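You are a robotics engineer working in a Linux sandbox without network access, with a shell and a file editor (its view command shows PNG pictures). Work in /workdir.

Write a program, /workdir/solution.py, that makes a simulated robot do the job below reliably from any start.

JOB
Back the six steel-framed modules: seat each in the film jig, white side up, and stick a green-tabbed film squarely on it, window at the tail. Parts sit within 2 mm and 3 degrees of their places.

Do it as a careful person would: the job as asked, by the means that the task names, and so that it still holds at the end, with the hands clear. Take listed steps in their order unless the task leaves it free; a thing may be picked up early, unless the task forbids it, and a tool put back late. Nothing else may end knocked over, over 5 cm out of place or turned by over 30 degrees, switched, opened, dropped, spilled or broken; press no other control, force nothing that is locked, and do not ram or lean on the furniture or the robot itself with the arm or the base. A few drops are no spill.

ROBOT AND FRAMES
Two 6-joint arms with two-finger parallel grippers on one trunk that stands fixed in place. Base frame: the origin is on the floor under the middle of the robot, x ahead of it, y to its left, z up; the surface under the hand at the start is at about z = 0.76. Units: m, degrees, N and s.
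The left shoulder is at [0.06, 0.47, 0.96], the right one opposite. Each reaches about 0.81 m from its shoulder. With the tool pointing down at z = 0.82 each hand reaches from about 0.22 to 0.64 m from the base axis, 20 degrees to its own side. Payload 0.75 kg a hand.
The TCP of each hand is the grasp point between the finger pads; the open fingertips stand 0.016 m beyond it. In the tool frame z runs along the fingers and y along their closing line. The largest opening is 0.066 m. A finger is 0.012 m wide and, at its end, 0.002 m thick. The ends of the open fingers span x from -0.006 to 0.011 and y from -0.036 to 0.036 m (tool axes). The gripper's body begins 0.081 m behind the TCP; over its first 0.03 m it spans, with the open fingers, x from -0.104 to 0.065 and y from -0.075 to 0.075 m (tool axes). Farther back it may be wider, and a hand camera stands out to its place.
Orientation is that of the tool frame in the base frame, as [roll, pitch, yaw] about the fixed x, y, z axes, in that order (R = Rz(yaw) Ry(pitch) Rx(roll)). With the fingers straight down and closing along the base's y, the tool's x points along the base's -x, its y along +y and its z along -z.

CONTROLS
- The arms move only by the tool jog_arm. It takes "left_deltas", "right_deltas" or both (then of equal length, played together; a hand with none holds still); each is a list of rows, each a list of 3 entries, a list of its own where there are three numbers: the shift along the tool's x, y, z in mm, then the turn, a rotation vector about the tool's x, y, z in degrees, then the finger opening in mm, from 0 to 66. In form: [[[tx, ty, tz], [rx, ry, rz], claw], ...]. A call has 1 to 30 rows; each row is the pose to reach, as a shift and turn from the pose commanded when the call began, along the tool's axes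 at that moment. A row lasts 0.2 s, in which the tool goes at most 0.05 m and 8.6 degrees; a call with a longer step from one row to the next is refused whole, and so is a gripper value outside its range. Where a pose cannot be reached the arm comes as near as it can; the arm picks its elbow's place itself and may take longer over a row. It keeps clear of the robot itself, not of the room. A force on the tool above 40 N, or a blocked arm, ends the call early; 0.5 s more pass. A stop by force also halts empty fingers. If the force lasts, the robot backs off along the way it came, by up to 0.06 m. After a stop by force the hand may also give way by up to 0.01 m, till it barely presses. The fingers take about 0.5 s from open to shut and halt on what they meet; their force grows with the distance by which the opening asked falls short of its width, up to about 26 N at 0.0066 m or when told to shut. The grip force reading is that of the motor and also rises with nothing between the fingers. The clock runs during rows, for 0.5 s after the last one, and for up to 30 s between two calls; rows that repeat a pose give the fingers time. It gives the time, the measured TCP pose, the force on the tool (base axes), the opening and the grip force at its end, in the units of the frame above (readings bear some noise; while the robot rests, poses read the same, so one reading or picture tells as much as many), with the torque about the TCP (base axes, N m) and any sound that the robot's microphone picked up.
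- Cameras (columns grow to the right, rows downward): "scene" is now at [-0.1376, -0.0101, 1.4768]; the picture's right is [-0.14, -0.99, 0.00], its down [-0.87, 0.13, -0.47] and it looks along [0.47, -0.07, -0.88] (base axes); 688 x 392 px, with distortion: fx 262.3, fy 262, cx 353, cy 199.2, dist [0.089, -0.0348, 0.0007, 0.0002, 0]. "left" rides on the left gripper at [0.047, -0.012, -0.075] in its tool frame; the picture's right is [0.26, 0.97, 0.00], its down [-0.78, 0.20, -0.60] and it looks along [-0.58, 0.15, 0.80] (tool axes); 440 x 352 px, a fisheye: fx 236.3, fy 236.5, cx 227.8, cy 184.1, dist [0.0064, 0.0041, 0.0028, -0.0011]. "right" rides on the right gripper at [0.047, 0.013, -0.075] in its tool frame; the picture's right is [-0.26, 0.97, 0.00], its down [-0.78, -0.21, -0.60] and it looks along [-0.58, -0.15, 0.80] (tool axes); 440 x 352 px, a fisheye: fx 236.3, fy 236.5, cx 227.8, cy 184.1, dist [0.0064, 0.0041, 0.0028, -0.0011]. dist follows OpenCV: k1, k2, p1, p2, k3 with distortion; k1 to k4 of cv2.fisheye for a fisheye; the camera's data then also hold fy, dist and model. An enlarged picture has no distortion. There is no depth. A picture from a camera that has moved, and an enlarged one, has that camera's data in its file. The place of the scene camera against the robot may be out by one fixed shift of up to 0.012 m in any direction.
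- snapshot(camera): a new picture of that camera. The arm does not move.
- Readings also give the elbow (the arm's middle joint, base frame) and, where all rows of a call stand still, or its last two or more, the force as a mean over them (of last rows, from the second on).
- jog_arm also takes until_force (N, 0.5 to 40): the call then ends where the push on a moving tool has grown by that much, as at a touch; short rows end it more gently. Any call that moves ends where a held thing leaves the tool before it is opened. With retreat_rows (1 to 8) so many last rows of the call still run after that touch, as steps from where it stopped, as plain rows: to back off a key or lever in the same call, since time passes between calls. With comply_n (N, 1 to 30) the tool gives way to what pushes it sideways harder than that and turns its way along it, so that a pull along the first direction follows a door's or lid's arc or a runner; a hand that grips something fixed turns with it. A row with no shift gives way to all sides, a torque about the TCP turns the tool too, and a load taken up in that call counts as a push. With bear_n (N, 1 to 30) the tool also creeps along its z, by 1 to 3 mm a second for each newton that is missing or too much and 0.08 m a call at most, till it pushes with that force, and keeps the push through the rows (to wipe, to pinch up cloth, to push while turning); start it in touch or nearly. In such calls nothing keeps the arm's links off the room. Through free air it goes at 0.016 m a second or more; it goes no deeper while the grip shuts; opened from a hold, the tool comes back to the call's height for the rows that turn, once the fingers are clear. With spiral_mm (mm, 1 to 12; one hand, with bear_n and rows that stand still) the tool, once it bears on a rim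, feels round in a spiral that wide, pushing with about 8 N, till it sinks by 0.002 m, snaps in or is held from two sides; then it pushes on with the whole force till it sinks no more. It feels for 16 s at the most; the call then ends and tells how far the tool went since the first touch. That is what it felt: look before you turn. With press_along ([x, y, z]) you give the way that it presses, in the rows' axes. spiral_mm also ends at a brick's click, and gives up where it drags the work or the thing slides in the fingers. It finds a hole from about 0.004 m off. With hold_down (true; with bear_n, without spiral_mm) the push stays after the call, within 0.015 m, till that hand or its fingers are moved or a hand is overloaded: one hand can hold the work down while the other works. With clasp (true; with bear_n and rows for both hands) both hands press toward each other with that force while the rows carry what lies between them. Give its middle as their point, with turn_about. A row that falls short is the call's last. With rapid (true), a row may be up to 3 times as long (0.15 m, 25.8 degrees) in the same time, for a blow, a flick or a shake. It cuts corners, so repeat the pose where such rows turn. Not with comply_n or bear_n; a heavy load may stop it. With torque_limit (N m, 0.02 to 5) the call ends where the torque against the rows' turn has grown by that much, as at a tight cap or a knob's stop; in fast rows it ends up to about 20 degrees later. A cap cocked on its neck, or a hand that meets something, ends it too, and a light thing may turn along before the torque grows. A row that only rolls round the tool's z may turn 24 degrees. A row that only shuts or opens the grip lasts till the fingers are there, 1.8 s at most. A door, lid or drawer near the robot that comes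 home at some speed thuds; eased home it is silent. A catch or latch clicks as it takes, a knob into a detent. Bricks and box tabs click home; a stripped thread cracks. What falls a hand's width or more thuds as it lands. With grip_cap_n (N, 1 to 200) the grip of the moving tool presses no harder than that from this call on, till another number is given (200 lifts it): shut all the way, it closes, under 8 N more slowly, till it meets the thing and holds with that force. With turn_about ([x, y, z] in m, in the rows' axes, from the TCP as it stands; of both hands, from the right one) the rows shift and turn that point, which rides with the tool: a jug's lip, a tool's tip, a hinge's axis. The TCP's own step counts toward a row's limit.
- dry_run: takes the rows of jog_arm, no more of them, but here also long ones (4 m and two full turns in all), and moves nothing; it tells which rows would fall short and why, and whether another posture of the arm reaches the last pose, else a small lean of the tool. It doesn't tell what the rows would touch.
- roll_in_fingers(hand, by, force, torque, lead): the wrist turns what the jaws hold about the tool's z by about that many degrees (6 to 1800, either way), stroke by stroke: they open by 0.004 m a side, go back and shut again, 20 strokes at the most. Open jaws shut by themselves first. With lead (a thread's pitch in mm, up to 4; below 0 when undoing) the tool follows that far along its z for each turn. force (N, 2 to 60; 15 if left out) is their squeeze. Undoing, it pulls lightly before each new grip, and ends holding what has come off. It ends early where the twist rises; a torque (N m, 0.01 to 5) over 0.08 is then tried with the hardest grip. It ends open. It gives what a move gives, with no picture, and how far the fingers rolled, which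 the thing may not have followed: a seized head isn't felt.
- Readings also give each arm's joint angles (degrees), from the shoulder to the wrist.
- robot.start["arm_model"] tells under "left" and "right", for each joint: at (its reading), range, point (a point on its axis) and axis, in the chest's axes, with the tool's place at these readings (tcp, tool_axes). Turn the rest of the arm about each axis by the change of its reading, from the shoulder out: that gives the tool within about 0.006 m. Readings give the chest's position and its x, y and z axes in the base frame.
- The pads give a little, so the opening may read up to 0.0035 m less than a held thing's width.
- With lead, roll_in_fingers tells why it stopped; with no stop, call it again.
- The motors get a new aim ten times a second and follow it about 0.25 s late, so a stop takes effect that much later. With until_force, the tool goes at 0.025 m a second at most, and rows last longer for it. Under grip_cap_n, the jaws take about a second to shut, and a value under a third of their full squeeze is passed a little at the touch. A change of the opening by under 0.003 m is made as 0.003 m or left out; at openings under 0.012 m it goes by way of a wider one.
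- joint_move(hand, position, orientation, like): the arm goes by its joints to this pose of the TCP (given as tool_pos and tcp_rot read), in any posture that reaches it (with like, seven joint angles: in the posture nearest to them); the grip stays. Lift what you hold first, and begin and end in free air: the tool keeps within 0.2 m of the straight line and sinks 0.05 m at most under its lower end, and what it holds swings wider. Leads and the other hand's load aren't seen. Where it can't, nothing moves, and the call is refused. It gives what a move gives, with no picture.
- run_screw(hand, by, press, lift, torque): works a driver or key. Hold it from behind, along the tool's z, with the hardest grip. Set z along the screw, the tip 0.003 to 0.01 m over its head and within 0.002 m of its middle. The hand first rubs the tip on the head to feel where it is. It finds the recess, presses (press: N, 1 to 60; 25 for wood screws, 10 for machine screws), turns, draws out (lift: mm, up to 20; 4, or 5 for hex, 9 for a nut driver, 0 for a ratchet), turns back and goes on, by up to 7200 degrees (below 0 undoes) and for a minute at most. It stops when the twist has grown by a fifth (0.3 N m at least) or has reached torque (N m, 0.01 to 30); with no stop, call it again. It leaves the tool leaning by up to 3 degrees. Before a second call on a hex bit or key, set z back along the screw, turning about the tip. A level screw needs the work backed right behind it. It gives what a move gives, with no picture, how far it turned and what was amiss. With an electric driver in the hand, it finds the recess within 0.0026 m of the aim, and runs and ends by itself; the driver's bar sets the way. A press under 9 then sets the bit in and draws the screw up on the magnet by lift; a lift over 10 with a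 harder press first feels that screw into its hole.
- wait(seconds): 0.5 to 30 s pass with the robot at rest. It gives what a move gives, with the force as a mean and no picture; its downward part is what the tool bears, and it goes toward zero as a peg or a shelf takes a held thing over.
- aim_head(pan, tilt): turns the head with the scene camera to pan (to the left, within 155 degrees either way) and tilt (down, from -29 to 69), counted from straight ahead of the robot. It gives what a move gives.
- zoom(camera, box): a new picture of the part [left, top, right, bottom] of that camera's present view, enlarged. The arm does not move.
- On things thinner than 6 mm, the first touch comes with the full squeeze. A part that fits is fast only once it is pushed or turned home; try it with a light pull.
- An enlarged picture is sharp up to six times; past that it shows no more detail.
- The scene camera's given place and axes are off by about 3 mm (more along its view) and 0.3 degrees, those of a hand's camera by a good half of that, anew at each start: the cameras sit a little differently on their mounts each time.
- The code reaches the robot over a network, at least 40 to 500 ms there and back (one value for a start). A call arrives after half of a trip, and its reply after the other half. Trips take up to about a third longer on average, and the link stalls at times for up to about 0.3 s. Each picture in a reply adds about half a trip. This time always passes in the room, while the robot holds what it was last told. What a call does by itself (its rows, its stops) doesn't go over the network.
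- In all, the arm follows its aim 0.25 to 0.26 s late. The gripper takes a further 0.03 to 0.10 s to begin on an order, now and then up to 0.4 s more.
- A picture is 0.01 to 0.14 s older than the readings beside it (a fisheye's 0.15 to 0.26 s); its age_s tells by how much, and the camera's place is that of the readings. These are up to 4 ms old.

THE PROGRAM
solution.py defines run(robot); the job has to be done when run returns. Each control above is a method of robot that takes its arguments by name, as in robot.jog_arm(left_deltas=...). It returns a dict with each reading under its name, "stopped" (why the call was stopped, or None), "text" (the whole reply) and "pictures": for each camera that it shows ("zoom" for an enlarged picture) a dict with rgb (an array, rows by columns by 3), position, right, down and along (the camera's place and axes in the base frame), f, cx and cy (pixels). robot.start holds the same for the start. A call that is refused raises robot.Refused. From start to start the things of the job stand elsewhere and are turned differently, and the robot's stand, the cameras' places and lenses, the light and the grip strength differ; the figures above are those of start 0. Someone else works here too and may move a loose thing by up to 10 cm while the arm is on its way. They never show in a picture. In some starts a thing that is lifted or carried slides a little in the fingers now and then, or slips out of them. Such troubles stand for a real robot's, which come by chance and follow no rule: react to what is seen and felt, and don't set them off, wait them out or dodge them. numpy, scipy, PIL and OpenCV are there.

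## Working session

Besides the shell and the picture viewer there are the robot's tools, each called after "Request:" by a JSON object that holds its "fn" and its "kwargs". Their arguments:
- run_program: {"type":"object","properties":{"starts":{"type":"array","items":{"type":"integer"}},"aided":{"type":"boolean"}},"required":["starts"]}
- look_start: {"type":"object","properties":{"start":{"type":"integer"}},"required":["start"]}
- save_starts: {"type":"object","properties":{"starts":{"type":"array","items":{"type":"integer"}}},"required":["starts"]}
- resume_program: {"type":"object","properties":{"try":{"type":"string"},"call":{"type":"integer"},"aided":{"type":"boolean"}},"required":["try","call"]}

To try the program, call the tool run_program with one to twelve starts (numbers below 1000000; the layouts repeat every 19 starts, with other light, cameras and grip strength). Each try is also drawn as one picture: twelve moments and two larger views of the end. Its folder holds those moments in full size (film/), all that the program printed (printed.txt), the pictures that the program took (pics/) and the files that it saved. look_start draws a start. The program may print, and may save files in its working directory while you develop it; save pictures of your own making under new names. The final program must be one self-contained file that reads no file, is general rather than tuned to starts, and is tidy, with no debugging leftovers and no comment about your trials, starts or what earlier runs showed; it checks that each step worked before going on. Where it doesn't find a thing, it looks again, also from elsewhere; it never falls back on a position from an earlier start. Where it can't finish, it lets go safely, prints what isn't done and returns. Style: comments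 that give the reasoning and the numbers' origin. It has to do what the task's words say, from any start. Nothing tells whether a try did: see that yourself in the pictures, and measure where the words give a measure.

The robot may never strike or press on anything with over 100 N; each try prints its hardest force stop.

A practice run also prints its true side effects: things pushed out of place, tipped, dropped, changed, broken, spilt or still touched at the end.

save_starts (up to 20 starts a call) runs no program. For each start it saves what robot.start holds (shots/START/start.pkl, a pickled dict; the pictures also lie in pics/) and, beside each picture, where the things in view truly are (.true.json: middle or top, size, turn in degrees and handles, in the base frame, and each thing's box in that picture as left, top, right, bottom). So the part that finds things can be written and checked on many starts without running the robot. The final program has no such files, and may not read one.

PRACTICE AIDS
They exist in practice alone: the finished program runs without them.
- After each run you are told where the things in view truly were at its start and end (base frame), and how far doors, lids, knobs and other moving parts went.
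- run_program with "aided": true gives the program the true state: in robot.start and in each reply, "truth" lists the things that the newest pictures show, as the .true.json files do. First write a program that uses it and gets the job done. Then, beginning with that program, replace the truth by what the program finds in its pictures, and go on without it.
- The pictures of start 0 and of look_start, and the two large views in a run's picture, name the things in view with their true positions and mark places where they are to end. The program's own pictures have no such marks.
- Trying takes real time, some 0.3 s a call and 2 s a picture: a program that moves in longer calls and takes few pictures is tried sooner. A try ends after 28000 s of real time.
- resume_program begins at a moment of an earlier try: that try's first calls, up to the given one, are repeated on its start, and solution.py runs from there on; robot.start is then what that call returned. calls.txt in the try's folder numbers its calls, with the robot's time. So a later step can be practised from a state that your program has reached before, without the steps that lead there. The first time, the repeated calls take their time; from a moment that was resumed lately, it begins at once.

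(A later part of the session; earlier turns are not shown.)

```bash
cd /workdir && cat src/3_vision.py src/5_survey.py
```

```text
# ---------------------------------------------------------------- seeing

# A fixed cloud of 150 twists of unit spread; the first is none.
SCATTER = np.random.default_rng(0).normal(size=(150, 6)) * (np.arange(150) > 0)[:, None]


def ramp(value, low, high):
    return np.clip((value - low) / (high - low), 0, 1)


def camera_of(picture):
    return from_axes(picture["position"], [picture[axis] for axis in ("right", "down", "along")])


def window(picture, local):
    """The box of a camera's whole picture that holds these points, given in its own axes."""
    aside = norm(local[:, :2]) + 1e-9
    angle = np.arctan2(aside, local[:, 2])
    radius = angle if picture["model"] == "fisheye" else np.tan(np.minimum(angle, 1.0))
    radius = radius * (1 + picture["dist"][0] * radius ** 2 + picture["dist"][1] * radius ** 4)
    pixels = picture["f"] * local[:, :2] * (radius / aside)[:, None] + (picture["cx"], picture["cy"])
    size = np.array(picture["rgb"].shape[1::-1])
    low = np.clip(pixels.min(axis=0), 0, size - 40)
    return [int(v) for v in (*low, *np.clip(pixels.max(axis=0), low + 40, size))]


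def shifts(T, reach, step, yaws=(0,)):
    """A grid of poses about T: level shifts, and turns about its own z."""
    steps = np.arange(-round(reach / step), round(reach / step) + 1) * step
    moves = pose([(x, y, 0) for x in steps for y in steps])
    return np.concatenate([moves @ T @ level((0, 0, 0), yaw * DEG) for yaw in yaws])


class View:
    """An enlarged picture (these have no distortion) and the pose of its camera."""

    def __init__(self, picture):
        self.f, self.centre = picture["f"], np.array([picture["cx"], picture["cy"]])
        self.camera = camera_of(picture)
        self.rgb = cv2.GaussianBlur(picture["rgb"].astype(np.float32), (0, 0), 0.7)
        self.size = np.array(self.rgb.shape[1::-1])
        # For each pixel, the height under which all is hidden by something known.
        self.hidden = np.zeros(self.rgb.shape[:2], np.float32)
        self.colours = self._colours()

    def _colours(self):
        """How much each pixel looks like each colour, 0 to 1. Hues are ratios, taken after
        balancing on the palest pixels, so that light and colour cast matter little."""
        rgb = cv2.GaussianBlur(self.rgb, (0, 0), 0.5)
        low, high = rgb.min(axis=2), rgb.max(axis=2)
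        pale = (low > 0.7 * high) & (low > 110) & (high < 245)
        if pale.sum() > 500:
            white = np.median(rgb[pale], axis=0)
            rgb = rgb * (white.mean() / white)
        r, g, b = np.moveaxis(rgb, 2, 0)
        low, high = rgb.min(axis=2), rgb.max(axis=2)
        scale = high + 15
        grey = 1 - ramp((high - low) / scale, 0.2, 0.36)
        warm = ramp((r - b) / scale, 0.18, 0.34)
        reddish = ramp((r - g) / (np.abs(r - b) + 5), 0.26, 0.42)
        return {"orange": warm * reddish,
                "yellow": ramp((np.minimum(r, g) - b) / scale, 0.12, 0.28) * (1 - reddish),
                "pink": ramp((r - g) / scale, 0.06, 0.16),
                "blue": ramp((b - np.maximum(r, g)) / scale, 0.12, 0.26),
                "green": ramp((g - np.maximum(r, b)) / scale, 0.13, 0.27),
                "black": grey * (1 - ramp(high, 80, 125)),
                "light": np.maximum(grey, warm * (1 - reddish)) * ramp(high, 75, 125)}

    def project(self, points):
        """Pixels of points in the base frame; what is behind the camera falls far outside."""
        local = apply(inverse(self.camera), points)
        return self.f * local[..., :2] / np.maximum(local[..., 2:], 1e-4) + self.centre

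    def on_plane(self, pixel, z):
        ray = self.camera[:3, :3] @ np.r_[(np.asarray(pixel) - self.centre) / self.f, 1]
        return self.camera[:3, 3] + ray * (z - self.camera[2, 3]) / ray[2]

    def hide(self, points):
        """Marks what a convex thing with these corners covers, plus two pixels."""
        hull = cv2.convexHull(np.clip(self.project(points), -5000, 5000).astype(np.int32))
        mask = cv2.fillConvexPoly(np.zeros_like(self.hidden), hull, 1)
        cv2.polylines(mask, [hull], True, 1, 5)
        self.hidden = np.maximum(self.hidden, mask * np.float32(points[:, 2].max() + MM))

    def sample(self, image, pixels, outside=0):
        pixels = np.clip(pixels, -9, 9999).astype(np.float32)
        flat = pixels.reshape(-1, pixels.shape[-2], 2)
        values = np.concatenate([cv2.remap(image, flat[i:i + 30000], None, cv2.INTER_LINEAR,
                                           borderValue=outside)
                                 for i in range(0, len(flat), 30000)])
        return values.reshape(pixels.shape[:-1] + image.shape[2:])

    def shows(self, pixels, z):
        return self.sample(self.hidden, np.rint(pixels), outside=9) < z

    def share(self, colour, points):
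        """How much of these points shows the colour."""
        return self.sample(self.colours[colour], self.project(points)).mean(axis=-1)

    def blobs(self, colour, z):
        """The middles of the colour's patches, taken to lie at this height."""
        mask = cv2.morphologyEx(((self.colours[colour] > 0.4) & (self.hidden == 0)).astype(np.uint8),
                                cv2.MORPH_OPEN, np.ones((3, 3), np.uint8))
        middles = cv2.connectedComponentsWithStats(mask)[3][1:]
        return [self.on_plane(pixel, z) for pixel in middles]

    def match(self, shape, poses):
        """How well the shape's spots agree with the picture at each pose, -1 to 1."""
        score, total = 0, 0
        for points, colour, weight in shape.spots:
            points = apply(poses, points)
            pixels = self.project(points)
            agree = 2 * self.sample(self.colours[colour], pixels) - 1
            agree *= self.shows(pixels, points[..., 2])
            score, total = score + weight * agree.mean(axis=1), total + abs(weight)
        return score / total

    def search(self, shape, guesses, covariance):
        """The best match among the guesses, improved by scattered tries of shrinking size."""
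        best = guesses[self.match(shape, guesses).argmax()]
        scatter = SCATTER @ np.linalg.cholesky(covariance + 1e-12 * np.eye(6)).T
        for scale in (1, 1, 0.6, 0.6, 0.3):
            tries = twisted(best, scale * scatter)
            best = tries[self.match(shape, tries).argmax()]
        return best

    def _silhouette(self, shape, T):
        """The shape's edge samples in sight: indices, pixels, outward normals, spacing."""
        eye = apply(inverse(T), self.camera[:3, 3])
        facing = np.einsum("nfk,nk->nf", shape.faces, eye - shape.points)
        index = np.flatnonzero(facing[:, 0] * facing[:, 1] <= 0)
        points = apply(T, shape.points)
        index = index[self.shows(self.project(points), points[:, 2])[index]]
        pixels = self.project(points[index])
        along, inward = (self.project(apply(T, shape.points[index] + 1e-4 * way[index])) - pixels
                         for way in (shape.along, shape.inward))
        length = np.linalg.norm(along, axis=1) + 1e-9
        normals = along[:, ::-1] * (1, -1) / length[:, None]
        normals *= np.where((normals * inward).sum(axis=1) > 0, -1, 1)[:, None]
        return index, pixels, normals, length * shape.pitch / 1e-4

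    def _edges(self, pixels, z, normals, colours, reach):
        """How far along each normal its colour ends (pixels), and where it does at all.
        The colour picks the edge; the steepest change of the picture places it."""
        steps = np.arange(-reach - 2, reach + 2.01, 0.5)
        line = pixels[:, None] + steps[None, :, None] * normals[:, None]
        inside = np.zeros(line.shape[:2], np.float32)
        for colour in set(colours):
            inside[colours == colour] = self.sample(self.colours[colour], line[colours == colour])
        rgb = self.sample(self.rgb, line)
        slope = np.linalg.norm(np.gradient(rgb, axis=1), axis=2)
        ends = np.zeros_like(inside)
        ends[:, 4:-4] = inside[:, :-8] * (1 - inside[:, 8:])
        # The rim of the picture or of a hidden patch is no edge.
        ends *= cv2.erode(self.shows(line, z[:, None]).astype(np.uint8), np.ones((1, 5)))
        peak = (slope >= np.roll(slope, 1, axis=1)) & (slope > np.roll(slope, -1, axis=1))
        merit = ends * peak * np.sqrt(slope) * np.exp(-0.7 * (steps / reach) ** 2)
        best, row = np.clip(merit.argmax(axis=1), 1, len(steps) - 2), np.arange(len(pixels))
        before, at, after = (slope[row, best + i] for i in (-1, 0, 1))
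        fine = 0.25 * (before - after) / np.minimum(before - 2 * at + after, -1e-6)
        return steps[best] + np.clip(fine, -0.5, 0.5), (ends[row, best] > 0.3) & (at > 2)

    def fit(self, shape, start, expected, covariance, reach=10):
        """Moves the shape from start till its outlines lie on the picture's edges, weighed
        against the expected pose and its covariance. Edges far from the rest are ignored."""
        T, prior = start, np.linalg.inv(covariance)
        result = Fit(T, np.zeros((6, 6)), 0.0, 0.0)
        for reach in [r for r in (16, 10, 7, 5) if r <= reach] + [3.5, 2.5, 2.5]:
            index, pixels, normals, spacing = self._silhouette(shape, T)
            if len(index) < 10:
                break
            z = apply(T, shape.points[index])[:, 2]
            shift, found = self._edges(pixels, z, normals, shape.colour[index], reach)
            points, normals = shape.points[index][found], normals[found]
            goal = (pixels[found] + shift[found, None] * normals)
            length = (shape.weight[index] * spacing)[found]
            for _ in range(4):
                to_camera = inverse(self.camera) @ T
                local = apply(to_camera, points)
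                miss = ((goal - self.project(apply(T, points))) * normals).sum(axis=1)
                pull = np.c_[normals, -(normals * local[:, :2]).sum(axis=1) / local[:, 2]]
                pull = pull * self.f / local[:, 2:] @ to_camera[:3, :3]
                jacobian = np.c_[pull, np.cross(points, pull)]
                # An edge 60 pixels long is taken to be good to 0.3 pixels.
                weight = length / 60 / 0.3 ** 2 / (1 + (miss / (0.45 * reach)) ** 2) ** 2
                information = jacobian.T @ (jacobian * weight[:, None])
                T = twisted(T, np.linalg.solve(
                    information + prior,
                    jacobian.T @ (weight * miss) - prior @ twist_between(expected, T)))
            good = spacing[found][np.abs(miss) < 1].sum()
            result = Fit(T, information, good / spacing.sum(), good)
        return result


class Fit:
    """A fitted pose, what the picture tells about it (an inverse covariance), and how much
    of the outline in sight lies on edges: as a share and in pixels."""

    def __init__(self, T, information, share, length):
        self.pose, self.information, self.share, self.length = T, information, share, length


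# ---------------------------------------------------------------- the bench from above

# Stacks of trays with other work begin this far behind the jig's middle.
TRAYS = 0.22


class Part:
    """A module or a film. Its nest is set only once a hand's camera has seen it seated there."""

    def __init__(self, kind, T):
        self.kind, self.pose, self.nest, self.pressed = kind, T, None, False

    @property
    def tab(self):
        return apply(self.pose, self.kind.tab)[:2]


def identify(view, kind, tab):
    """The pose of the part whose coloured tab shows at this point, or None.
    The tab fixes where it lies; every turn is tried, level and tipped by 18 degrees."""
    tips = [(0, 0, 0)] + [(18 * DEG * np.cos(a), 18 * DEG * np.sin(a), 0)
                          for a in np.arange(0, 360, 60) * DEG]
    guesses = np.array([shifts(pose(tab, (0, 0, yaw)), 4 * MM, 4 * MM) @ pose(turn=tip)
                        @ pose(-kind.tab) for yaw in np.arange(0, 360, 10) * DEG for tip in tips])
    scores = np.array([view.match(kind.shape, group).max() for group in guesses])
    found = []
    for group in guesses[np.argsort(-scores)[:6]]:
        start = view.search(kind.shape, group, spread((1.5, 1.5, 1), (3, 3, 3)))
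        expected = level((*start[:2, 3], kind.usual_z), yaw_of(start))
        fit = view.fit(kind.shape, start, expected, spread((10, 10, 8), 15))
        found.append((fit.share + view.match(kind.shape, fit.pose[None])[0], fit.pose))
    merit, T = max(found, key=lambda item: item[0])
    # The finished sample lies on a yellow card and is not part of the job.
    on_card = view.share("yellow", apply(T, ring(40, 31) * MM)) > 0.25
    return T if merit > 0.9 and not on_card else None


def parts_in(view, wanted, known):
    """The parts, beside the known ones, whose tabs show at points that wanted(point) accepts."""
    parts = []

    def fresh(kind, tab):
        return all(norm(part.tab - tab[:2]) > 18 * MM
                   for part in known + parts if part.kind is kind)

    for kind in KINDS:
        for tab in view.blobs(kind.colour, kind.usual_z + kind.tab[2]):
            T = identify(view, kind, tab) if fresh(kind, tab) and wanted(tab) else None
            if T is not None and fresh(kind, apply(T, kind.tab)):
                parts.append(Part(kind, T))
    return parts


def lies_at(view, kind, T):
    """Whether the head's camera sees such a part within 2.5 mm and 3 degrees of T."""
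    fit = view.fit(kind.shape, T, T, spread((3, 3, 0.3), (0.2, 0.2, 3)), 7)
    return (fit.share > 0.45 and view.match(kind.shape, fit.pose[None])[0] > 0.4
            and apart(fit.pose, T) < 2.5 * MM and abs(twist_between(T, fit.pose)[5]) < 3 * DEG)


class Overview:
    """The head's camera. It is set right on the jig, which is level and of known height;
    the shift that remains is the same for all things, and the arms learn it."""

    # Middles of the close views, from the jig: first the row it stands in, then round about.
    TILE = np.array([0.26, 0.30])
    TILES = [(0, 0), (0, 1), (0, -1), (0, 2), (0, -2), (1, 0), (1, 1), (1, -1),
             (-1, 0), (-1, 1), (-1, -1)]

    def __init__(self, robot):
        self.robot, self.correction = robot, np.eye(4)
        self.whole = self.jig = None
        self.tall = []

    def look(self, middle, half):
        corners = np.array(rectangle(*np.transpose([middle - half, middle + half]), JIG_Z))
        frame = window(self.whole, apply(inverse(camera_of(self.whole)), corners))
        view = View(self.robot.zoom(camera="scene", box=frame)["pictures"]["zoom"])
        view.camera = self.correction @ view.camera
        return view

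    def look_at_jig(self, jig):
        return self.look(jig[:2, 3], np.array([0.14, 0.17]))

    def find_jig(self):
        """Looks ahead, then to either side; 50 degrees down meets the bench at arm's length."""
        for pan in (0, 30, -30):
            self.robot.aim_head(pan=pan, tilt=50)
            self.whole = self.robot.snapshot(camera="scene")["pictures"]["scene"]
            middle = 0.5 * np.array([np.cos(pan * DEG), np.sin(pan * DEG)])
            wide = self.look(middle, np.array([0.3, 0.5]))
            # Each orange patch may be a pedestal, and the jig's middle is near one.
            guesses = [level(point, yaw) @ pose((-x, -y, 0))
                       for point in wide.blobs("orange", JIG_Z - 3 * MM) for x, y in NESTS[:2]
                       for yaw in np.arange(0, 360, 10) * DEG]
            if not guesses:
                continue
            rough = wide.search(JIG, raised(np.array(guesses), 3 * MM), spread((3, 3, 0), (0, 0, 2)))
            view = self.look_at_jig(rough)
            rough = view.search(JIG, shifts(rough, 8 * MM, 2 * MM, (0, 180)),
                                spread((1, 1, 0), (0, 0, 1)))
            fit = view.fit(JIG, rough, rough, spread(15, (0.3, 0.3, 3)))
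            if fit.share > 0.5:
                self.jig = level((*fit.pose[:2, 3], JIG_Z), yaw_of(fit.pose))
                self.correction = self.jig @ inverse(fit.pose)
                # The gel stick stands upright behind the row, its blue band 85 mm over the bench.
                self.tall = [point for point in wide.blobs("blue", BENCH_Z + 85 * MM)
                             if point[0] > self.jig[0, 3] + 0.1]
                return True
        return False

    def find_liner(self):
        """The pose of the film plate, or None. It stands beside the jig and square to it."""
        wide = self.look(self.jig[:2, 3], np.array([0.25, 0.5]))
        guesses = shifts(raised(self.jig, LINER_Z - JIG_Z), 0.42, 7 * MM)
        rough = wide.search(LINER, guesses[apart(guesses, self.jig) > 0.2],
                            spread((2, 2, 0), (0, 0, 2)))
        view = self.look(rough[:2, 3], np.array([0.14, 0.14]))
        fit = max((view.fit(LINER, T, rough, spread((10, 10, 0.3), (0.1, 0.1, 3)), 7)
                   for T in shifts(rough, 4 * MM, 4 * MM)), key=lambda fit: fit.share)
        return fit.pose if fit.share > 0.35 else None

    def find_parts(self, known, enough):
        """Searches tile by tile for more parts till enough(parts) holds; gives the views too."""
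        parts, views = list(known), []
        for tile in self.TILES:
            middle = self.jig[:2, 3] + tile * self.TILE

            def wanted(tab):
                return ((np.abs(tab[:2] - middle) <= self.TILE / 2 + 5 * MM).all()
                        and tab[0] < self.jig[0, 3] + TRAYS)

            # A part reaches 80 mm from its tab.
            views.append(self.look(middle, self.TILE / 2 + 80 * MM))
            parts += parts_in(views[-1], wanted, parts)
            if enough(parts):
                break
        return parts, views
```

```bash
cd /workdir && cat src/4_arm.py
```

```text
# ---------------------------------------------------------------- the arms

class Linkage:
    """An arm's geometry. Its six angles are the heading of the arm's plane, the upper arm's
    slope, the elbow's bend, and the wrist's roll, pitch and roll."""

    AXES = np.array([(0, 0, 1), (0, -1, 0), (0, 1, 0), (1, 0, 0), (0, 1, 0), (1, 0, 0)])
    # The joints' ranges less a margin; the pitch keeps 20 degrees off the wrist's singularity.
    LOW = np.array([-120, 9.0, 10, -160, 20, -170]) * DEG
    HIGH = np.array([120, 150, 150, 160, 120, 170]) * DEG

    def __init__(self, start, side):
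        model = start["arm_model"][side]
        chest = from_axes(start["chest position"], start["chest axes"])
        joints = apply(chest, [*model["point"], model["tcp"]])[[1, 3, 5, 7]]
        self.shoulder = joints[0]
        self.upper, self.fore, self.hand = norm(np.diff(joints, axis=0))

    def frames(self, angles):
        """The frame after each joint, and the tool's."""
        links = [self.shoulder] + [(length, 0, 0) for length in (0, self.upper, self.fore, 0, 0)]
        steps = [pose(link, angles[..., i, None] * self.AXES[i]) for i, link in enumerate(links)]
        steps.append(pose((self.hand, 0, 0), (0, np.pi / 2, 0)))
        return list(itertools.accumulate(steps, np.matmul))

    def tool(self, angles):
        return self.frames(angles)[-1]

    def jacobian(self, angles):
        """The tool's twist per turn of each joint."""
        *frames, tool = self.frames(angles)
        return np.array([adjoint(inverse(tool) @ frame)[:, 3:] @ axis
                         for frame, axis in zip(frames, self.AXES)]).T

    def angles(self, tool):
        """The angles for poses of the tool; out of reach they leave the arm straight."""
        wrist = tool[..., :3, 3] - self.hand * tool[..., :3, 2] - self.shoulder
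        (x, y, z), a, b = np.moveaxis(wrist, -1, 0), self.upper, self.fore
        heading = np.arctan2(y, x)
        bend = np.arccos(np.clip((norm(wrist) ** 2 - a * a - b * b) / (2 * a * b), -1, 1))
        slope = np.arctan2(z, np.hypot(x, y)) + np.arctan2(b * np.sin(bend), a + b * np.cos(bend))
        m = (pose(turn=np.multiply.outer(slope - bend, (0, 1, 0)))
             @ pose(turn=np.multiply.outer(-heading, (0, 0, 1)))
             @ tool @ pose(turn=(0, -np.pi / 2, 0)))
        return np.stack([heading, slope, bend, np.arctan2(m[..., 1, 0], -m[..., 2, 0]),
                         np.arccos(np.clip(m[..., 0, 0], -1, 1)),
                         np.arctan2(m[..., 0, 1], m[..., 0, 2])], axis=-1)

    def room(self, angles):
        """How far the joint nearest to its limit is from it."""
        return np.minimum(angles - self.LOW, self.HIGH - angles).min(axis=-1)


class Deviation:
    """A Kalman filter for how far the true hand lies from its reading. Its states are an offset
    in each joint, the sag of shoulder and elbow, a shift of the base, and a twist of the tool
    that holds only nearby. Their spreads add up to the "some mm and 2 to 6 degrees" given."""

    NEARBY = spread(2.0, 0.6)

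    def __init__(self, linkage):
        self.linkage, self.last = linkage, None
        self.state = np.zeros(17)
        self.covariance = np.zeros((17, 17))
        self.covariance[:11, :11] = np.diag(np.r_[[1.0 * DEG] * 3, [2.5 * DEG] * 3,
                                                  [1.0 * DEG] * 2, [7 * MM] * 3] ** 2)
        self.covariance[11:, 11:] = self.NEARBY

    @staticmethod
    def _levers(angles):
        """The load on shoulder and elbow, as a share of that on a level arm."""
        upper, fore = np.cos(angles[..., 1]), np.cos(angles[..., 1] - angles[..., 2])
        return np.stack([(upper + fore) / 2, fore], axis=-1)

    def _offsets(self, angles):
        return self.state[:6] + self._levers(angles) * self.state[6:8] @ np.eye(6)[1:3]

    def _effect(self, angles):
        """The tool's twist per unit of each state."""
        joints = self.linkage.jacobian(angles)
        shift = np.vstack([self.linkage.tool(angles)[:3, :3].T, np.zeros((3, 3))])
        return np.hstack([joints, joints[:, 1:3] * self._levers(angles), shift, np.eye(6)])

    def true(self, angles):
        tool = self.linkage.tool(angles + self._offsets(angles))
        return pose(self.state[8:11]) @ twisted(tool, self.state[11:])

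    def angles(self, true):
        """The angles that are read where the tool truly has this pose."""
        tool = pose(-self.state[8:11]) @ true @ inverse(twisted(np.eye(4), self.state[11:]))
        angles = self.linkage.angles(tool)
        return angles - self._offsets(angles - self._offsets(angles))

    def doubt(self, angles):
        """Lets the nearby part fade with the way gone, and gives the covariance of the twist."""
        tool = self.linkage.tool(angles)
        if self.last is not None:
            step = twist_between(self.last, tool)
            kept = np.exp(-norm(step[:3]) / 0.3 - norm(step[3:]) / 1.0 - 0.003)
            fade = np.r_[np.ones(11), np.full(6, kept)]
            self.state *= fade
            self.covariance *= np.outer(fade, fade)
            self.covariance[11:, 11:] += (1 - kept ** 2) * self.NEARBY
        self.last = tool
        effect = self._effect(angles)
        return effect @ self.covariance @ effect.T

    def learn(self, angles, seen, covariance):
        effect = self._effect(angles)
        gain = self.covariance @ effect.T @ inverse(effect @ self.covariance @ effect.T + covariance)
        self.state = self.state + gain @ twist_between(self.true(angles), seen)
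        self.covariance = self.covariance - gain @ effect @ self.covariance


class Arm:
    """Moves one arm to true poses. Friction makes each joint trail its command by a lag that
    depends on the way it turns, so commands lead by that lag, which is learnt as the arm goes."""

    # Lags as measured in free air at half a metre's reach, turning down and turning up.
    LAGS = np.array([[-0.16, 0.38, -0.72, -0.12, -0.17, -0.15],
                     [0.14, 2.0, -0.02, 0.12, 0.17, 0.15]]) * DEG
    # Errors under these are left alone; they move the fingertips by 0.3 mm or so.
    CLOSE = np.array([0.04, 0.04, 0.06, 0.1, 0.1, 0.2]) * DEG
    # What a short move may leave wrong, in the base's axes: the fingertips' shift, then turn.
    LEEWAY = np.array([0.3 * MM, 0.3 * MM, 2.5 * MM, 1.0 * DEG, 1.0 * DEG, 0.5 * DEG])
    # N m per radian of lag, from the force read while pressing on the jig.
    STIFFNESS = np.array([255, 290, 255, 100, 100, 100])

    def __init__(self, robot, side):
        self.robot, self.side = robot, side
        self.linkage = Linkage(robot.start, side)
        self.deviation = Deviation(self.linkage)
        self.lags, self.lags_seen = self.LAGS.copy(), np.full((2, 6), 3.0)
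        self.claw, self.command, self.doubt = FULL_OPENING, None, None
        self._read(robot.start)
        self.whole = robot.start["pictures"][side]
        self.mount = self.given_mount = inverse(self.reading) @ camera_of(self.whole)

    def _read(self, reply):
        turn = Rotation.from_euler("xyz", reply[self.side + "_tcp_rot"], degrees=True)
        self.reading = pose(reply[self.side + "_tool_pos"], turn.as_rotvec())
        self.opening = reply[self.side + "_gripper_width"] / MM
        self.reply = reply

    @property
    def angles(self):
        return self.linkage.angles(self.reading)

    @property
    def pose(self):
        return self.deviation.true(self.angles)

    def room_at(self, true):
        return self.linkage.room(self.deviation.angles(true))

    def set_command(self, reading):
        """An absolute move. Jogs are relative to the command, which this makes known."""
        turn = Rotation.from_matrix(reading[:3, :3]).as_euler("xyz", degrees=True)
        self._read(self.robot.joint_move(
            hand=self.side, position=reading[:3, 3].tolist(), orientation=turn.tolist(),
            like=self.reply[self.side + "_joint angles"]))
        self.command = self.linkage.angles(reading)

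    def _rows_needed(self, path, shift_mm, turn_deg):
        """For each leg of a path of joint angles, its length in rows of this size."""
        poses = self.linkage.tool(path)
        steps = twist_between(poses[:-1], poses[1:])
        return np.maximum(norm(steps[:, :3]) / (shift_mm * MM),
                          norm(steps[:, 3:]) / (turn_deg * DEG))

    def _jog(self, commands):
        """Sends joint commands as rows: 30 to a call, none over 50 mm or 8.6 degrees.
        A row that fell short would leave the command unknown, so each call is tried dry first."""
        path = np.vstack([self.command, commands])
        counts = self._rows_needed(path, 46, 8).astype(int) + 1
        commands = np.vstack([np.linspace(a, b, count + 1)[1:]
                              for a, b, count in zip(path, path[1:], counts)])
        for call in np.array_split(commands, np.ceil(len(commands) / 30)):
            steps = twist_between(self.linkage.tool(self.command), self.linkage.tool(call))
            rows = {self.side + "_deltas": [
                [(step[:3] / MM).tolist(), (step[3:] / DEG).tolist(), float(self.claw)]
                for step in steps]}
            if "fall short" in self.robot.dry_run(**rows)["text"]:
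                raise Trouble(f"the way is out of the {self.side} hand's reach")
            self._read(self.robot.jog_arm(**rows))
            self.command = call[-1]
            if self.reply["stopped"]:
                self.command = self.angles
                raise Trouble(self.reply["stopped"])
            if np.abs(self.command - self.angles).max() > 5 * DEG:
                raise Trouble(f"the {self.side} arm does not follow its command")

    def _load(self, angles):
        """Factors on the lags: the shoulder's grow with the hand's distance from it."""
        reach, factors = apart(self.linkage.tool(angles), pose(self.linkage.shoulder)), np.ones((2, 6))
        factors[:, 1] = reach / 0.5, (reach + 0.125) / 0.625
        return factors

    def _follow(self, path, learn=True):
        """Goes through these joint angles, a row each, and rests for two rows. A joint that
        is to stay put is led midway between its lags, where friction holds it best."""
        at, ways, commands = self.angles, np.zeros(6), []
        for angles in np.clip(path, Linkage.LOW - 0.5 * DEG, Linkage.HIGH + 3 * DEG):
            step = np.where(np.abs(angles - at) > self.CLOSE, angles - at, 0)
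            at, ways = at + step, np.where(step == 0, ways, np.sign(step))
            down, up = self.lags * self._load(angles)
            commands.append(at + (up + down) / 2 + ways * (up - down) / 2)
        self._jog(commands + commands[-1:] * 2)
        if learn:
            # A running mean over the last dozen moves or so.
            shown = ways == [[-1], [1]]
            self.lags_seen = np.minimum(self.lags_seen + shown, 12)
            miss = (self.command - self.angles) / self._load(at) - self.lags
            self.lags += shown * np.clip(miss, -0.8 * DEG, 0.8 * DEG) / self.lags_seen

    def _aim(self, goal):
        """The joint angles for a true pose close by. The joints come to rest in steps of some
        0.6 degrees, up to 5 mm at the fingertips. So shoulder, elbow and forearm stay put
        where the other joints can make up for them within the leeway."""
        exact, options = self.deviation.angles(goal), []
        effect = (np.kron(np.eye(2), goal[:3, :3]) @ adjoint(pose(-TIP))
                  @ self.linkage.jacobian(exact) / self.LEEWAY[:, None])
        for choice in itertools.product((False, True), repeat=3):
            moving = np.array([True, *choice, True, True])
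            change = np.where(moving, 0, self.angles - exact)
            change[moving] = np.linalg.lstsq(effect[:, moving], -effect @ change, rcond=None)[0]
            options.append((norm(effect @ change) ** 2 + np.dot(choice, (1, 1.5, 0.3)), change))
        return exact + min(options, key=lambda option: option[0])[1]

    def line(self, goal, touching=False):
        """Moves straight to the true pose: at 40 mm a second, or at 15 where it may touch.
        Up to 40 mm, turning the joints evenly is straight enough."""
        start = self.pose
        twist = twist_between(start, goal)
        count = int(max(norm(twist[:3]) / ((3 if touching else 8) * MM),
                        norm(twist[3:]) / (4 * DEG))) + 1
        shares = np.arange(1, count + 1)[:, None] / count
        path = (self.angles + shares * (self._aim(goal) - self.angles) if norm(twist[:3]) < 40 * MM
                else self.deviation.angles(twisted(start, shares * twist)))
        self._follow(path, learn=not touching)

    def miss(self, goal):
        return apply(self.pose, TIP) - apply(goal, TIP)

    def settle(self, goal, touching=False):
        """Moves straight to the true pose, and corrects twice what friction or a touch left
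        over. The joints' steps allow about 1.5 mm sideways and 4 mm in height."""
        for _ in range(3):
            miss, turn = self.miss(goal), norm(twist_between(self.pose, goal)[3:])
            if norm(miss[:2]) < 1.5 * MM and abs(miss[2]) < 4 * MM and turn < 1.5 * DEG:
                return
            self.line(goal, touching)
        if norm(self.miss(goal)) > 9 * MM:
            raise Trouble(f"the {self.side} hand does not get to its place")

    def travel(self, goal, lack):
        """Goes by the joints, lifted on the way by the height that lack(poses) asks for."""
        start, end = self.angles, self.deviation.angles(goal)
        poses = self.deviation.true(np.linspace(start, end, 41))
        # The lift falls off gently to either side of where it is needed.
        way = np.r_[0, np.cumsum(apart(poses[:-1], poses[1:]))]
        lift = (lack(poses) - 0.3 * np.maximum(np.abs(way - way[:, None]) - 20 * MM, 0)).max(axis=1)
        path = np.vstack([start, self.deviation.angles(raised(poses, np.maximum(lift, 0))), end])
        rows = np.r_[0, np.cumsum(self._rows_needed(path, 26, 6.5) + 1e-6)]
        # It starts and stops gently, and is at 130 mm a second half way.
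        at = rows[-1] * (1 - np.cos(np.linspace(0, np.pi, int(1.57 * rows[-1]) + 3)[1:])) / 2
        self._follow(np.transpose([np.interp(at, rows, joint) for joint in path.T]))

    def grip(self, claw):
        """Five rows outlast the fingers' delay and their half second of travel."""
        self.claw = claw
        self._jog([self.command] * 5)

    def press(self, newtons):
        """Pushes the fingertips straight down for a second, by the lags that this force takes."""
        force = self.pose[:3, :3].T @ (0, 0, -newtons)
        lags = self.linkage.jacobian(self.angles).T @ np.r_[force, np.cross(TIP, force)]
        shares = [0.25, 0.5, 0.75] + [1] * 6 + [0.5, 0]
        self._jog(self.command + np.outer(shares, lags / self.STIFFNESS))

    def look(self, points):
        """A picture of these points from the hand, with its camera where it is believed to be.
        The box stays within 35 degrees of the fingertips, where the camera sees past the hand."""
        left, top, right, bottom = window(self.whole, apply(inverse(self.pose @ self.mount), points))
        frame = [int(v) for v in np.clip([left, top, right, bottom], (60, 0, 300, 170),
                                         (160, 60, 400, 260))]
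        view = View(self.robot.zoom(camera=self.side, box=frame)["pictures"]["zoom"])
        self.reading = view.camera @ inverse(self.given_mount)
        self.doubt = self.deviation.doubt(self.angles)
        view.camera = self.pose @ self.mount
        return view

    def hide_fingers(self, view):
        for solid in finger_solids(self.opening):
            view.hide(apply(self.pose, solid))

    def calibrate(self, view):
        """The camera sits some 2 mm off its given place; the fingertips show by how much."""
        fit = view.fit(fingertips_shape(self.opening), self.pose, self.pose, spread(3, 0.1), 16)
        if fit.share > 0.5:
            self.mount = inverse(fit.pose) @ view.camera
            view.camera = self.pose @ self.mount
        return fit.share > 0.5

    def expect(self, T, covariance):
        """The covariance of where a thing will seem to be, given the doubt about the hand."""
        carry = adjoint(inverse(T) @ self.pose)
        return covariance + carry @ self.doubt @ carry.T

    def orient(self, view, fit, T, covariance):
        """Learns from a thing that is known to be at T, and gives its pose as seen after that."""
        seen = inverse(view.camera) @ fit.pose
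        carry = adjoint(inverse(self.pose) @ fit.pose)
        blur = inverse(fit.information + inverse(spread(100, 30)))
        self.deviation.learn(self.angles, T @ inverse(fit.pose) @ self.pose,
                             carry @ (covariance + blur) @ carry.T)
        view.camera = self.pose @ self.mount
        return view.camera @ seen
```

```bash
cd /workdir && cat src/6_plan.py
```

```text
# ---------------------------------------------------------------- planning
# Neither arm reaches all nests, and a grip that reaches one may not suit the way a part lies.
# So a part goes in hops, each with one arm and one grasp, and is put down in between:
# on a vacated pad of the holder, on the film plate, or in a nest that is still empty.

class Heights:
    """Maps of how high things stand, with a cell to the millimetre. The one for the fingers has
    1.5 mm to spare round each thing, the one for the gripper's body and for travel 9 mm."""

    SIZE = np.array([1000, 1700])

    def __init__(self, jig, solids):
        self.origin = jig[:2, 3] - self.SIZE / 2 * MM
        # Fingertips may touch the bare bench; the body keeps over all that lies flat on it.
        self.fine = np.full(self.SIZE, BENCH_Z - 3 * MM, np.float32)
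        self.wide = np.full(self.SIZE, JIG_Z - 2 * MM, np.float32)
        for solid in sorted(solids, key=lambda solid: solid[:, 2].max()):
            hull, top = cv2.convexHull(self._cells(solid)[:, ::-1].copy()), solid[:, 2].max()
            for heights, margin in [(self.fine, 3), (self.wide, 18)][:1 + (top > JIG_Z - 2 * MM)]:
                cv2.fillConvexPoly(heights, hull, top)
                cv2.polylines(heights, [hull], True, top, margin)
        self.wide[self.SIZE[0] // 2 + round(TRAYS / MM):] = BENCH_Z + 0.2
        # The robot keeps its hands out of a box round its own base, as dry runs show.
        self.wide[:max(0, round((0.175 - self.origin[0]) / MM))] = 0.92

    def _cells(self, points):
        cells = np.rint((points[..., :2] - self.origin) / MM).astype(np.int32)
        return np.clip(cells, 0, self.SIZE - 1).astype(np.int32)

    def depth(self, heights, tools, points):
        points = apply(tools, points)
        cells = self._cells(points)
        return (heights[cells[..., 0], cells[..., 1]] - points[..., 2]).max(axis=-1)

    def lack(self, tools, fingers):
        """How much higher the tool would have to be for 1 mm under the fingers, 4 under the body."""
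        return np.maximum(0, np.maximum(self.depth(self.fine, tools, fingers) + 1 * MM,
                                        self.depth(self.wide, tools, BODY) + 4 * MM))

    def lack_on_way(self, tools, points):
        """The same in travel, where the arm strays by up to a centimetre: 18 mm under all."""
        return self.depth(self.wide, tools, np.vstack([points, BODY])) + 18 * MM


class Place:
    """Where a part lies (part) or may be put. In a nest, level is what the nest has to hold
    before: 0 nothing, 1 a module. A lean tips the part while the fingers have it there,
    and a slide is the shift by which it is drawn out before it is lifted."""

    def __init__(self, T, part=None, nest=None, level=0, lean=None, slide=None, cost=0):
        self.pose, self.part, self.nest, self.level, self.cost = T, part, nest, level, cost
        self.leaning, self.slide = lean is not None, slide
        self.lean = lean if self.leaning else np.eye(4)
        self.held = T @ self.lean
        self.stops = [self.held] if slide is None else [pose(share * slide) @ self.held
                                                        for share in (0, 0.5, 1)]


class Bench:
    """What is known of the things on the bench."""

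    def __init__(self):
        self.jig = self.liner = None
        self.fixed, self.parts, self.spots = [], [], {kind: [] for kind in KINDS}

    def set_jig(self, jig, tall):
        self.jig, self.fixed = jig, [apply(jig, solid) for solid in jig_solids()]
        self.fixed += [box((-22, 22), (-22, 22), (0, 35)) + point for point in tall]

    def set_liner(self, liner):
        """Films may be put down anywhere on the liner, 10 mm or more from its bars."""
        self.liner = liner
        self.fixed.append(apply(liner, box(*np.outer(LINER_HALF, (-1, 1)), (-14, 0))))
        self.spots[FILM] = [liner @ level(np.array(point) * MM, yaw * DEG) for yaw in (0, 90, -90)
                            for point in grid((-44, 44), (-58, 58), 0.5, 35)]

    def seat(self, nest):
        """The pose of a module in this nest, and of the film on it."""
        return self.jig @ pose((*NESTS[nest], MODULE_THICK))

    def levels(self):
        return tuple(sum(part.nest == nest for part in self.parts) for nest in range(len(NESTS)))

    def seated(self, kind):
        return [part for part in self.parts if part.kind is kind and part.nest is not None]

    def loose(self):
        return [part for part in self.parts if part.nest is None]

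    def note_pads(self, views):
        """Modules may be put down on the holder's pink pads. Level modules that lie on them show
        where these are, and how high; a pad that is not seen again is given up."""
        def seen(point):
            return (max(view.share("pink", point[None]) for view in views) > 0.5
                    or any(part.kind.covers(part.pose, point, 2 * MM) for part in self.loose()))

        lying = [part.pose for part in self.loose() if part.kind is MODULE
                 and tilt_of(part.pose) < 4 * DEG and self.off_jig(MODULE, part.pose)
                 and abs(part.pose[2, 3] - MODULE.usual_z) < 6 * MM]
        pads = [T for T in self.spots[MODULE][::2] if seen(T[:3, 3])]
        pads += [level((*T[:2, 3], np.median(lying, axis=0)[2, 3]), yaw_of(T))
                 for T in lying if all(apart(T, pad) > 30 * MM for pad in pads)]
        self.spots[MODULE] = [pad @ level((0, 0, 0), yaw) for pad in pads for yaw in (0, np.pi)]

    def off_jig(self, kind, T):
        local, (low, high) = apply(inverse(self.jig) @ T, kind.points)[:, :2], np.transpose(PLATE)
        return ((local < low * MM) | (local > high * MM)).any(axis=1).all()

    def heights(self, parts):
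        return Heights(self.jig, self.fixed + [apply(part.pose, solid) for part in parts
                                               for solid in part.kind.solids])

    def others(self, part):
        return [other for other in self.parts if other is not part]

    def overlapping(self, kind, T):
        """The loose parts that come within 3 mm of a part at T or of the fingers that hold it."""
        fingers = apply(kind.grasps[kind.grasp_costs.argmin()], kind.fingers[kind.fingers[:, 2] > 0])
        points = apply(T, np.vstack([kind.points, fingers]))
        return [part for part in self.loose() if apart(part.pose, T) < 0.13
                and part.kind.covers(part.pose, points, 3 * MM).any()]

    def on_top_of(self, part):
        """The loose parts that lie on this one."""
        points = apply(part.pose, part.kind.points)

        def lies_on(other):
            shared = points[other.kind.covers(other.pose, points, -2 * MM)]
            return len(shared) > 1 and apply(inverse(other.pose), shared)[:, 2].mean() < 0

        return [other for other in self.loose() if other is not part and lies_on(other)]

    def pinned(self, film):
        """Whether the film runs under a clamp bar; the head's camera is good to 3 mm in this."""
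        if self.liner is None:
            return False
        points = apply(inverse(self.liner) @ film.pose, FILM.points)
        return ((from_bars(points) < 3 * MM) & (np.abs(points[:, 2]) < 5 * MM)).any()

    def slides(self, film):
        """The level shifts that draw a pinned film out, each with a cost. That takes some 10 N,
        which the arm trails by 10 mm, so they end 15 mm from the bars. The tab can't pass under
        a bar, nor the film through what stands higher; other films should not be shoved."""
        heights, others = self.heights([]), [part for part in self.loose() if part is not film]
        to_liner, tab = inverse(self.liner), FILM.solids[1]
        points = apply(film.pose, FILM.points)
        clamped = points[from_bars(apply(to_liner, points)) < 3 * MM].mean(axis=0)
        slides = []
        for angle in yaw_of(self.liner) + np.arange(0, 360, 22.5) * DEG:
            way = np.array([np.cos(angle), np.sin(angle), 0])
            poses = pose(np.outer(np.arange(0, 180, 5) * MM, way)) @ film.pose
            free = from_bars(apply(to_liner @ poses, FILM.points)).min(axis=1) > 15 * MM
            poses = poses[:free.argmax() + 1]
            gaps = from_bars(apply(to_liner @ poses, tab)).min(axis=1)
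            depths = heights.depth(heights.fine, poses, FILM.points)
            if (free.any() and gaps.min() > min(gaps[0], 4 * MM) - 0.5 * MM
                    and depths.max() < max(depths[0], 4 * MM) + MM):
                swept, slide = apply(poses, FILM.points), poses[-1, :3, 3] - poses[0, :3, 3]
                shoved = sum(part.kind.covers(part.pose, swept, 0).any() for part in others)
                # A pull that passes beside the clamped patch twists the tab in the fingers.
                lever = abs(np.cross(way, clamped - apply(film.pose, FILM.tab))[2])
                slides.append((slide, norm(slide) / 0.025 + lever / 0.015 + 20 * shoved))
        return slides

    def ways_to_take(self, part, handy):
        """Only a film that handy(part) finds hard to reach is taken with leaning fingers."""
        if part.kind is MODULE:
            return [Place(part.pose, part)]
        leans = [(None, 0)] + ([] if handy(part) else FILM_LEANS)
        return [Place(part.pose, part, lean=lean, slide=slide, cost=cost + extra)
                for slide, cost in (self.slides(part) if self.pinned(part) else [(None, 0)])
                for lean, extra in leans]

    def places(self, kind, handy):
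        """Costs are in the units of a hop, which counts 10."""
        places = [place for part in self.loose() if part.kind is kind and not self.on_top_of(part)
                  for place in self.ways_to_take(part, handy)]
        places += [Place(T) for T in self.spots[kind]]
        for nest in range(len(NESTS)):
            seat, level = self.seat(nest), KINDS.index(kind)
            places.append(Place(seat, nest=nest, level=level))
            places += [Place(seat, nest=nest, level=level, lean=lean, cost=cost)
                       for lean, cost in LEANS[kind]]
            if kind is FILM:
                places.append(Place(raised(seat, -MODULE_THICK), nest=nest, cost=3))
        return places


# The farthest nests can lie just out of a level part's reach. A film is then set down on its
# head edge and a module on an edge of the pedestal, and each tips home between the posts.
# In the same way, leaning fingers tip a far film up as they pinch its tab.
FILM_LEANS = [(turned_about((-36.5, 0, 0), (0, -a * DEG, 0)), 6 + a) for a in (4, 8, 12, 18, 24)]
LEANS = {FILM: FILM_LEANS[:3],
         MODULE: [(turned_about((0, -np.sign(a) * 18, -3), (a * DEG, 0, 0)), 6 + abs(a))
                  for a in (-10, -5, 5, 10)]}


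class Planner:
    HOP = 10
    # A part may be let go this far over its seat, just clear of the posts, which guide it.
    DROP = 10 * MM

    def __init__(self, bench):
        self.bench, self.arms, self.failures = bench, [], []

    def tool_costs(self, arm, tools, heights, fingers, allowance):
        """The cost of each pose of the tool: it grows near the joints' limits, where the pose has
        to be raised to clear things, and near poses at which something went wrong before."""
        room = arm.room_at(tools)
        costs = np.where(room > 0, 12 * np.exp(-np.abs(room) / (3 * DEG)), np.inf)
        usable = np.flatnonzero(room > 0)
        if len(usable):
            lack = heights.lack(tools[usable], fingers)
            costs[usable] += np.where(lack <= allowance, lack / MM, np.inf)
        for failed in self.failures:
            step = twist_between(failed, tools)
            costs += 6 * ((norm(step[:, :3]) < 15 * MM) & (norm(step[:, 3:]) < 12 * DEG))
        return costs

    def best_pointing(self, arms, points, fingers):
        """The arm and the pose of its tool that best bring the fingertips to one of the points."""
        tools = (pose(points)[:, None] @ POINTING).reshape(-1, 4, 4)
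        heights = self.bench.heights(self.bench.parts)
        costs = np.array([self.tool_costs(arm, tools, heights, fingers, 0) for arm in arms])
        costs += np.tile(POINTING_COSTS, len(points))
        if costs.min() == np.inf:
            raise Trouble("no hand reaches there")
        arm, tool = np.unravel_index(costs.argmin(), costs.shape)
        return arms[arm], tools[tool]

    def grasp_costs(self, kind, place, heights, allowance):
        """For a part at this place: the cost of each arm with each grasp, in one row."""
        return np.concatenate([np.max([self.tool_costs(arm, T @ kind.grasps, heights, kind.fingers,
                                                       allowance) for T in place.stops], axis=0)
                               + kind.grasp_costs / 2 for arm in self.arms])

    def best_grasp(self, start, place):
        """The cost, arm and grasp of a hop, with all other parts where they are now."""
        kind, heights = start.part.kind, self.bench.heights(self.bench.others(start.part))
        costs = (self.grasp_costs(kind, start, heights, kind.slack)
                 + self.grasp_costs(kind, place, heights, self.DROP))
        arm, grasp = divmod(costs.argmin(), len(kind.grasps))
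        return costs.min(), self.arms[arm], kind.grasps[grasp]

    def next_hop(self):
        """The first hop (start, place) of the cheapest way to fill most nests, or None."""
        bench = self.bench
        heights = bench.heights(bench.seated(FILM))
        routes = [Routes(self, kind, heights) for kind in KINDS]
        while True:
            first, complete = self._search(routes)
            clearing = None if complete else self._clearing_hop(routes)
            if clearing or not first:
                return clearing
            route, source, target = first
            start, place = route.places[source], route.places[target]
            if not start.part:
                start = next(Place(part.pose, part) for part in bench.seated(MODULE)
                             if part.nest == start.nest)
            if self.best_grasp(start, place)[0] < np.inf:
                return start, place
            route.costs[source, target] = np.inf

    def _search(self, routes):
        """Dijkstra's search over what the nests hold; each step takes the handiest loose part."""
        levels, loose = self.bench.levels(), frozenset(self.bench.loose())
        in_way = set().union(*(route.in_way for route in routes))
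        queue, seen, order = [(0, 0, levels, loose, None)], set(), itertools.count(1)
        best, most = None, sum(levels)
        while queue and most < 2 * len(NESTS):
            cost, _, levels, loose, first = heapq.heappop(queue)
            if (levels, loose & in_way) in seen:
                continue
            seen.add((levels, loose & in_way))
            if sum(levels) > most:
                best, most = first, sum(levels)
            for route in routes:
                for step, source, target, after in route.steps(levels, loose, in_way):
                    # Films wait till all modules are seated, unless that costs a hop or more.
                    step += 2 * levels.count(0) * (route.kind is FILM)
                    # An awkward part waits too, as it gets easier when the others are gone.
                    step += 0 if first else route.places[source].cost
                    heapq.heappush(queue, (cost + step, next(order), after,
                                           loose - {route.places[source].part},
                                           first or (route, source, target)))
        return best, most == 2 * len(NESTS)

    def _clearing_hop(self, routes):
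        """A hop that takes a loose part off a nest or another part to a free spot, or None."""
        in_way = set().union(*(route.in_way for route in routes),
                             *map(self.bench.on_top_of, self.bench.loose()))
        hops = [(route.costs[i, j], start, place) for route in routes
                for i, start in enumerate(route.places) if start.part in in_way
                for j, place in enumerate(route.places)
                if not place.part and place.nest is None and not route.blockers[j]]
        return next((hop for cost, *hop in sorted(hops, key=lambda hop: hop[0])
                     if cost < np.inf and self.best_grasp(*hop)[0] < np.inf), None)


class Routes:
    """The cost of a hop between any two places for one kind of part. Loose parts are left out
    of the heights here, since most of them will be gone by the time of a later hop."""

    def __init__(self, planner, kind, heights):
        def handy(part):
            return planner.grasp_costs(kind, Place(part.pose), heights, kind.slack).min() < 4

        bench = planner.bench
        self.kind, self.places, self.level = kind, bench.places(kind, handy), KINDS.index(kind)
        self.blockers = [set(bench.overlapping(kind, place.pose)) for place in self.places]
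        self.in_way = {part for place, parts in zip(self.places, self.blockers) for part in parts
                       if place.nest is not None and bench.levels()[place.nest] <= place.level}
        take, put = (np.array([planner.grasp_costs(kind, place, heights, allowance)
                               for place in self.places])
                     for allowance in (kind.slack, planner.DROP))
        poses = np.array([place.pose for place in self.places])
        extra = np.array([place.cost for place in self.places])
        self.costs = ((take[:, None] + put).min(axis=2) + planner.HOP + extra[:, None] + extra
                      + 3 * apart(poses[:, None], poses))

    def steps(self, levels, loose, in_way):
        """Each way to fill a nest a level higher: cost, the first hop's places, levels after."""
        places = list(enumerate(self.places))
        groups = [([i for i, p in places if p.part in loose - in_way], loose)]
        groups += [([i], loose - {p.part}) for i, p in places if p.part in loose & in_way]
        if self.kind is MODULE:
            # A seated module without a film may go on to another nest.
            groups += [([i], loose) for i, p in places
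                       if p.nest is not None and not p.leaning and levels[p.nest] == 1]
        for sources, left in groups:
            free = [(i, p) for i, p in places if not (p.part or self.blockers[i] & left)
                    and (p.nest is None or levels[p.nest] == p.level)]
            if not sources:
                continue
            costs, first = self._cheapest(sources, [i for i, p in free
                                                    if p.level == 0 and not p.leaning])
            for i, goal in free:
                if goal.nest is not None and goal.level == self.level and costs[i] < np.inf:
                    source, after = self.places[first[i, 0]], list(levels)
                    after[goal.nest] += 1
                    if not source.part:
                        after[source.nest] -= 1
                    yield costs[i], *first[i], tuple(after)

    def _cheapest(self, sources, relays):
        """For each place the cost from any source by up to two relays, and that way's first hop."""
        costs = self.costs[sources].min(axis=0)
        first = np.c_[np.array(sources)[self.costs[sources].argmin(axis=0)], np.arange(len(costs))]
        for _ in range(2 if relays else 0):
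            via = costs[relays, None] + self.costs[relays]
            better = via.min(axis=0) < costs
            first[better] = first[relays][via.argmin(axis=0)[better]]
            costs = np.minimum(costs, via.min(axis=0))
        return costs, first
```

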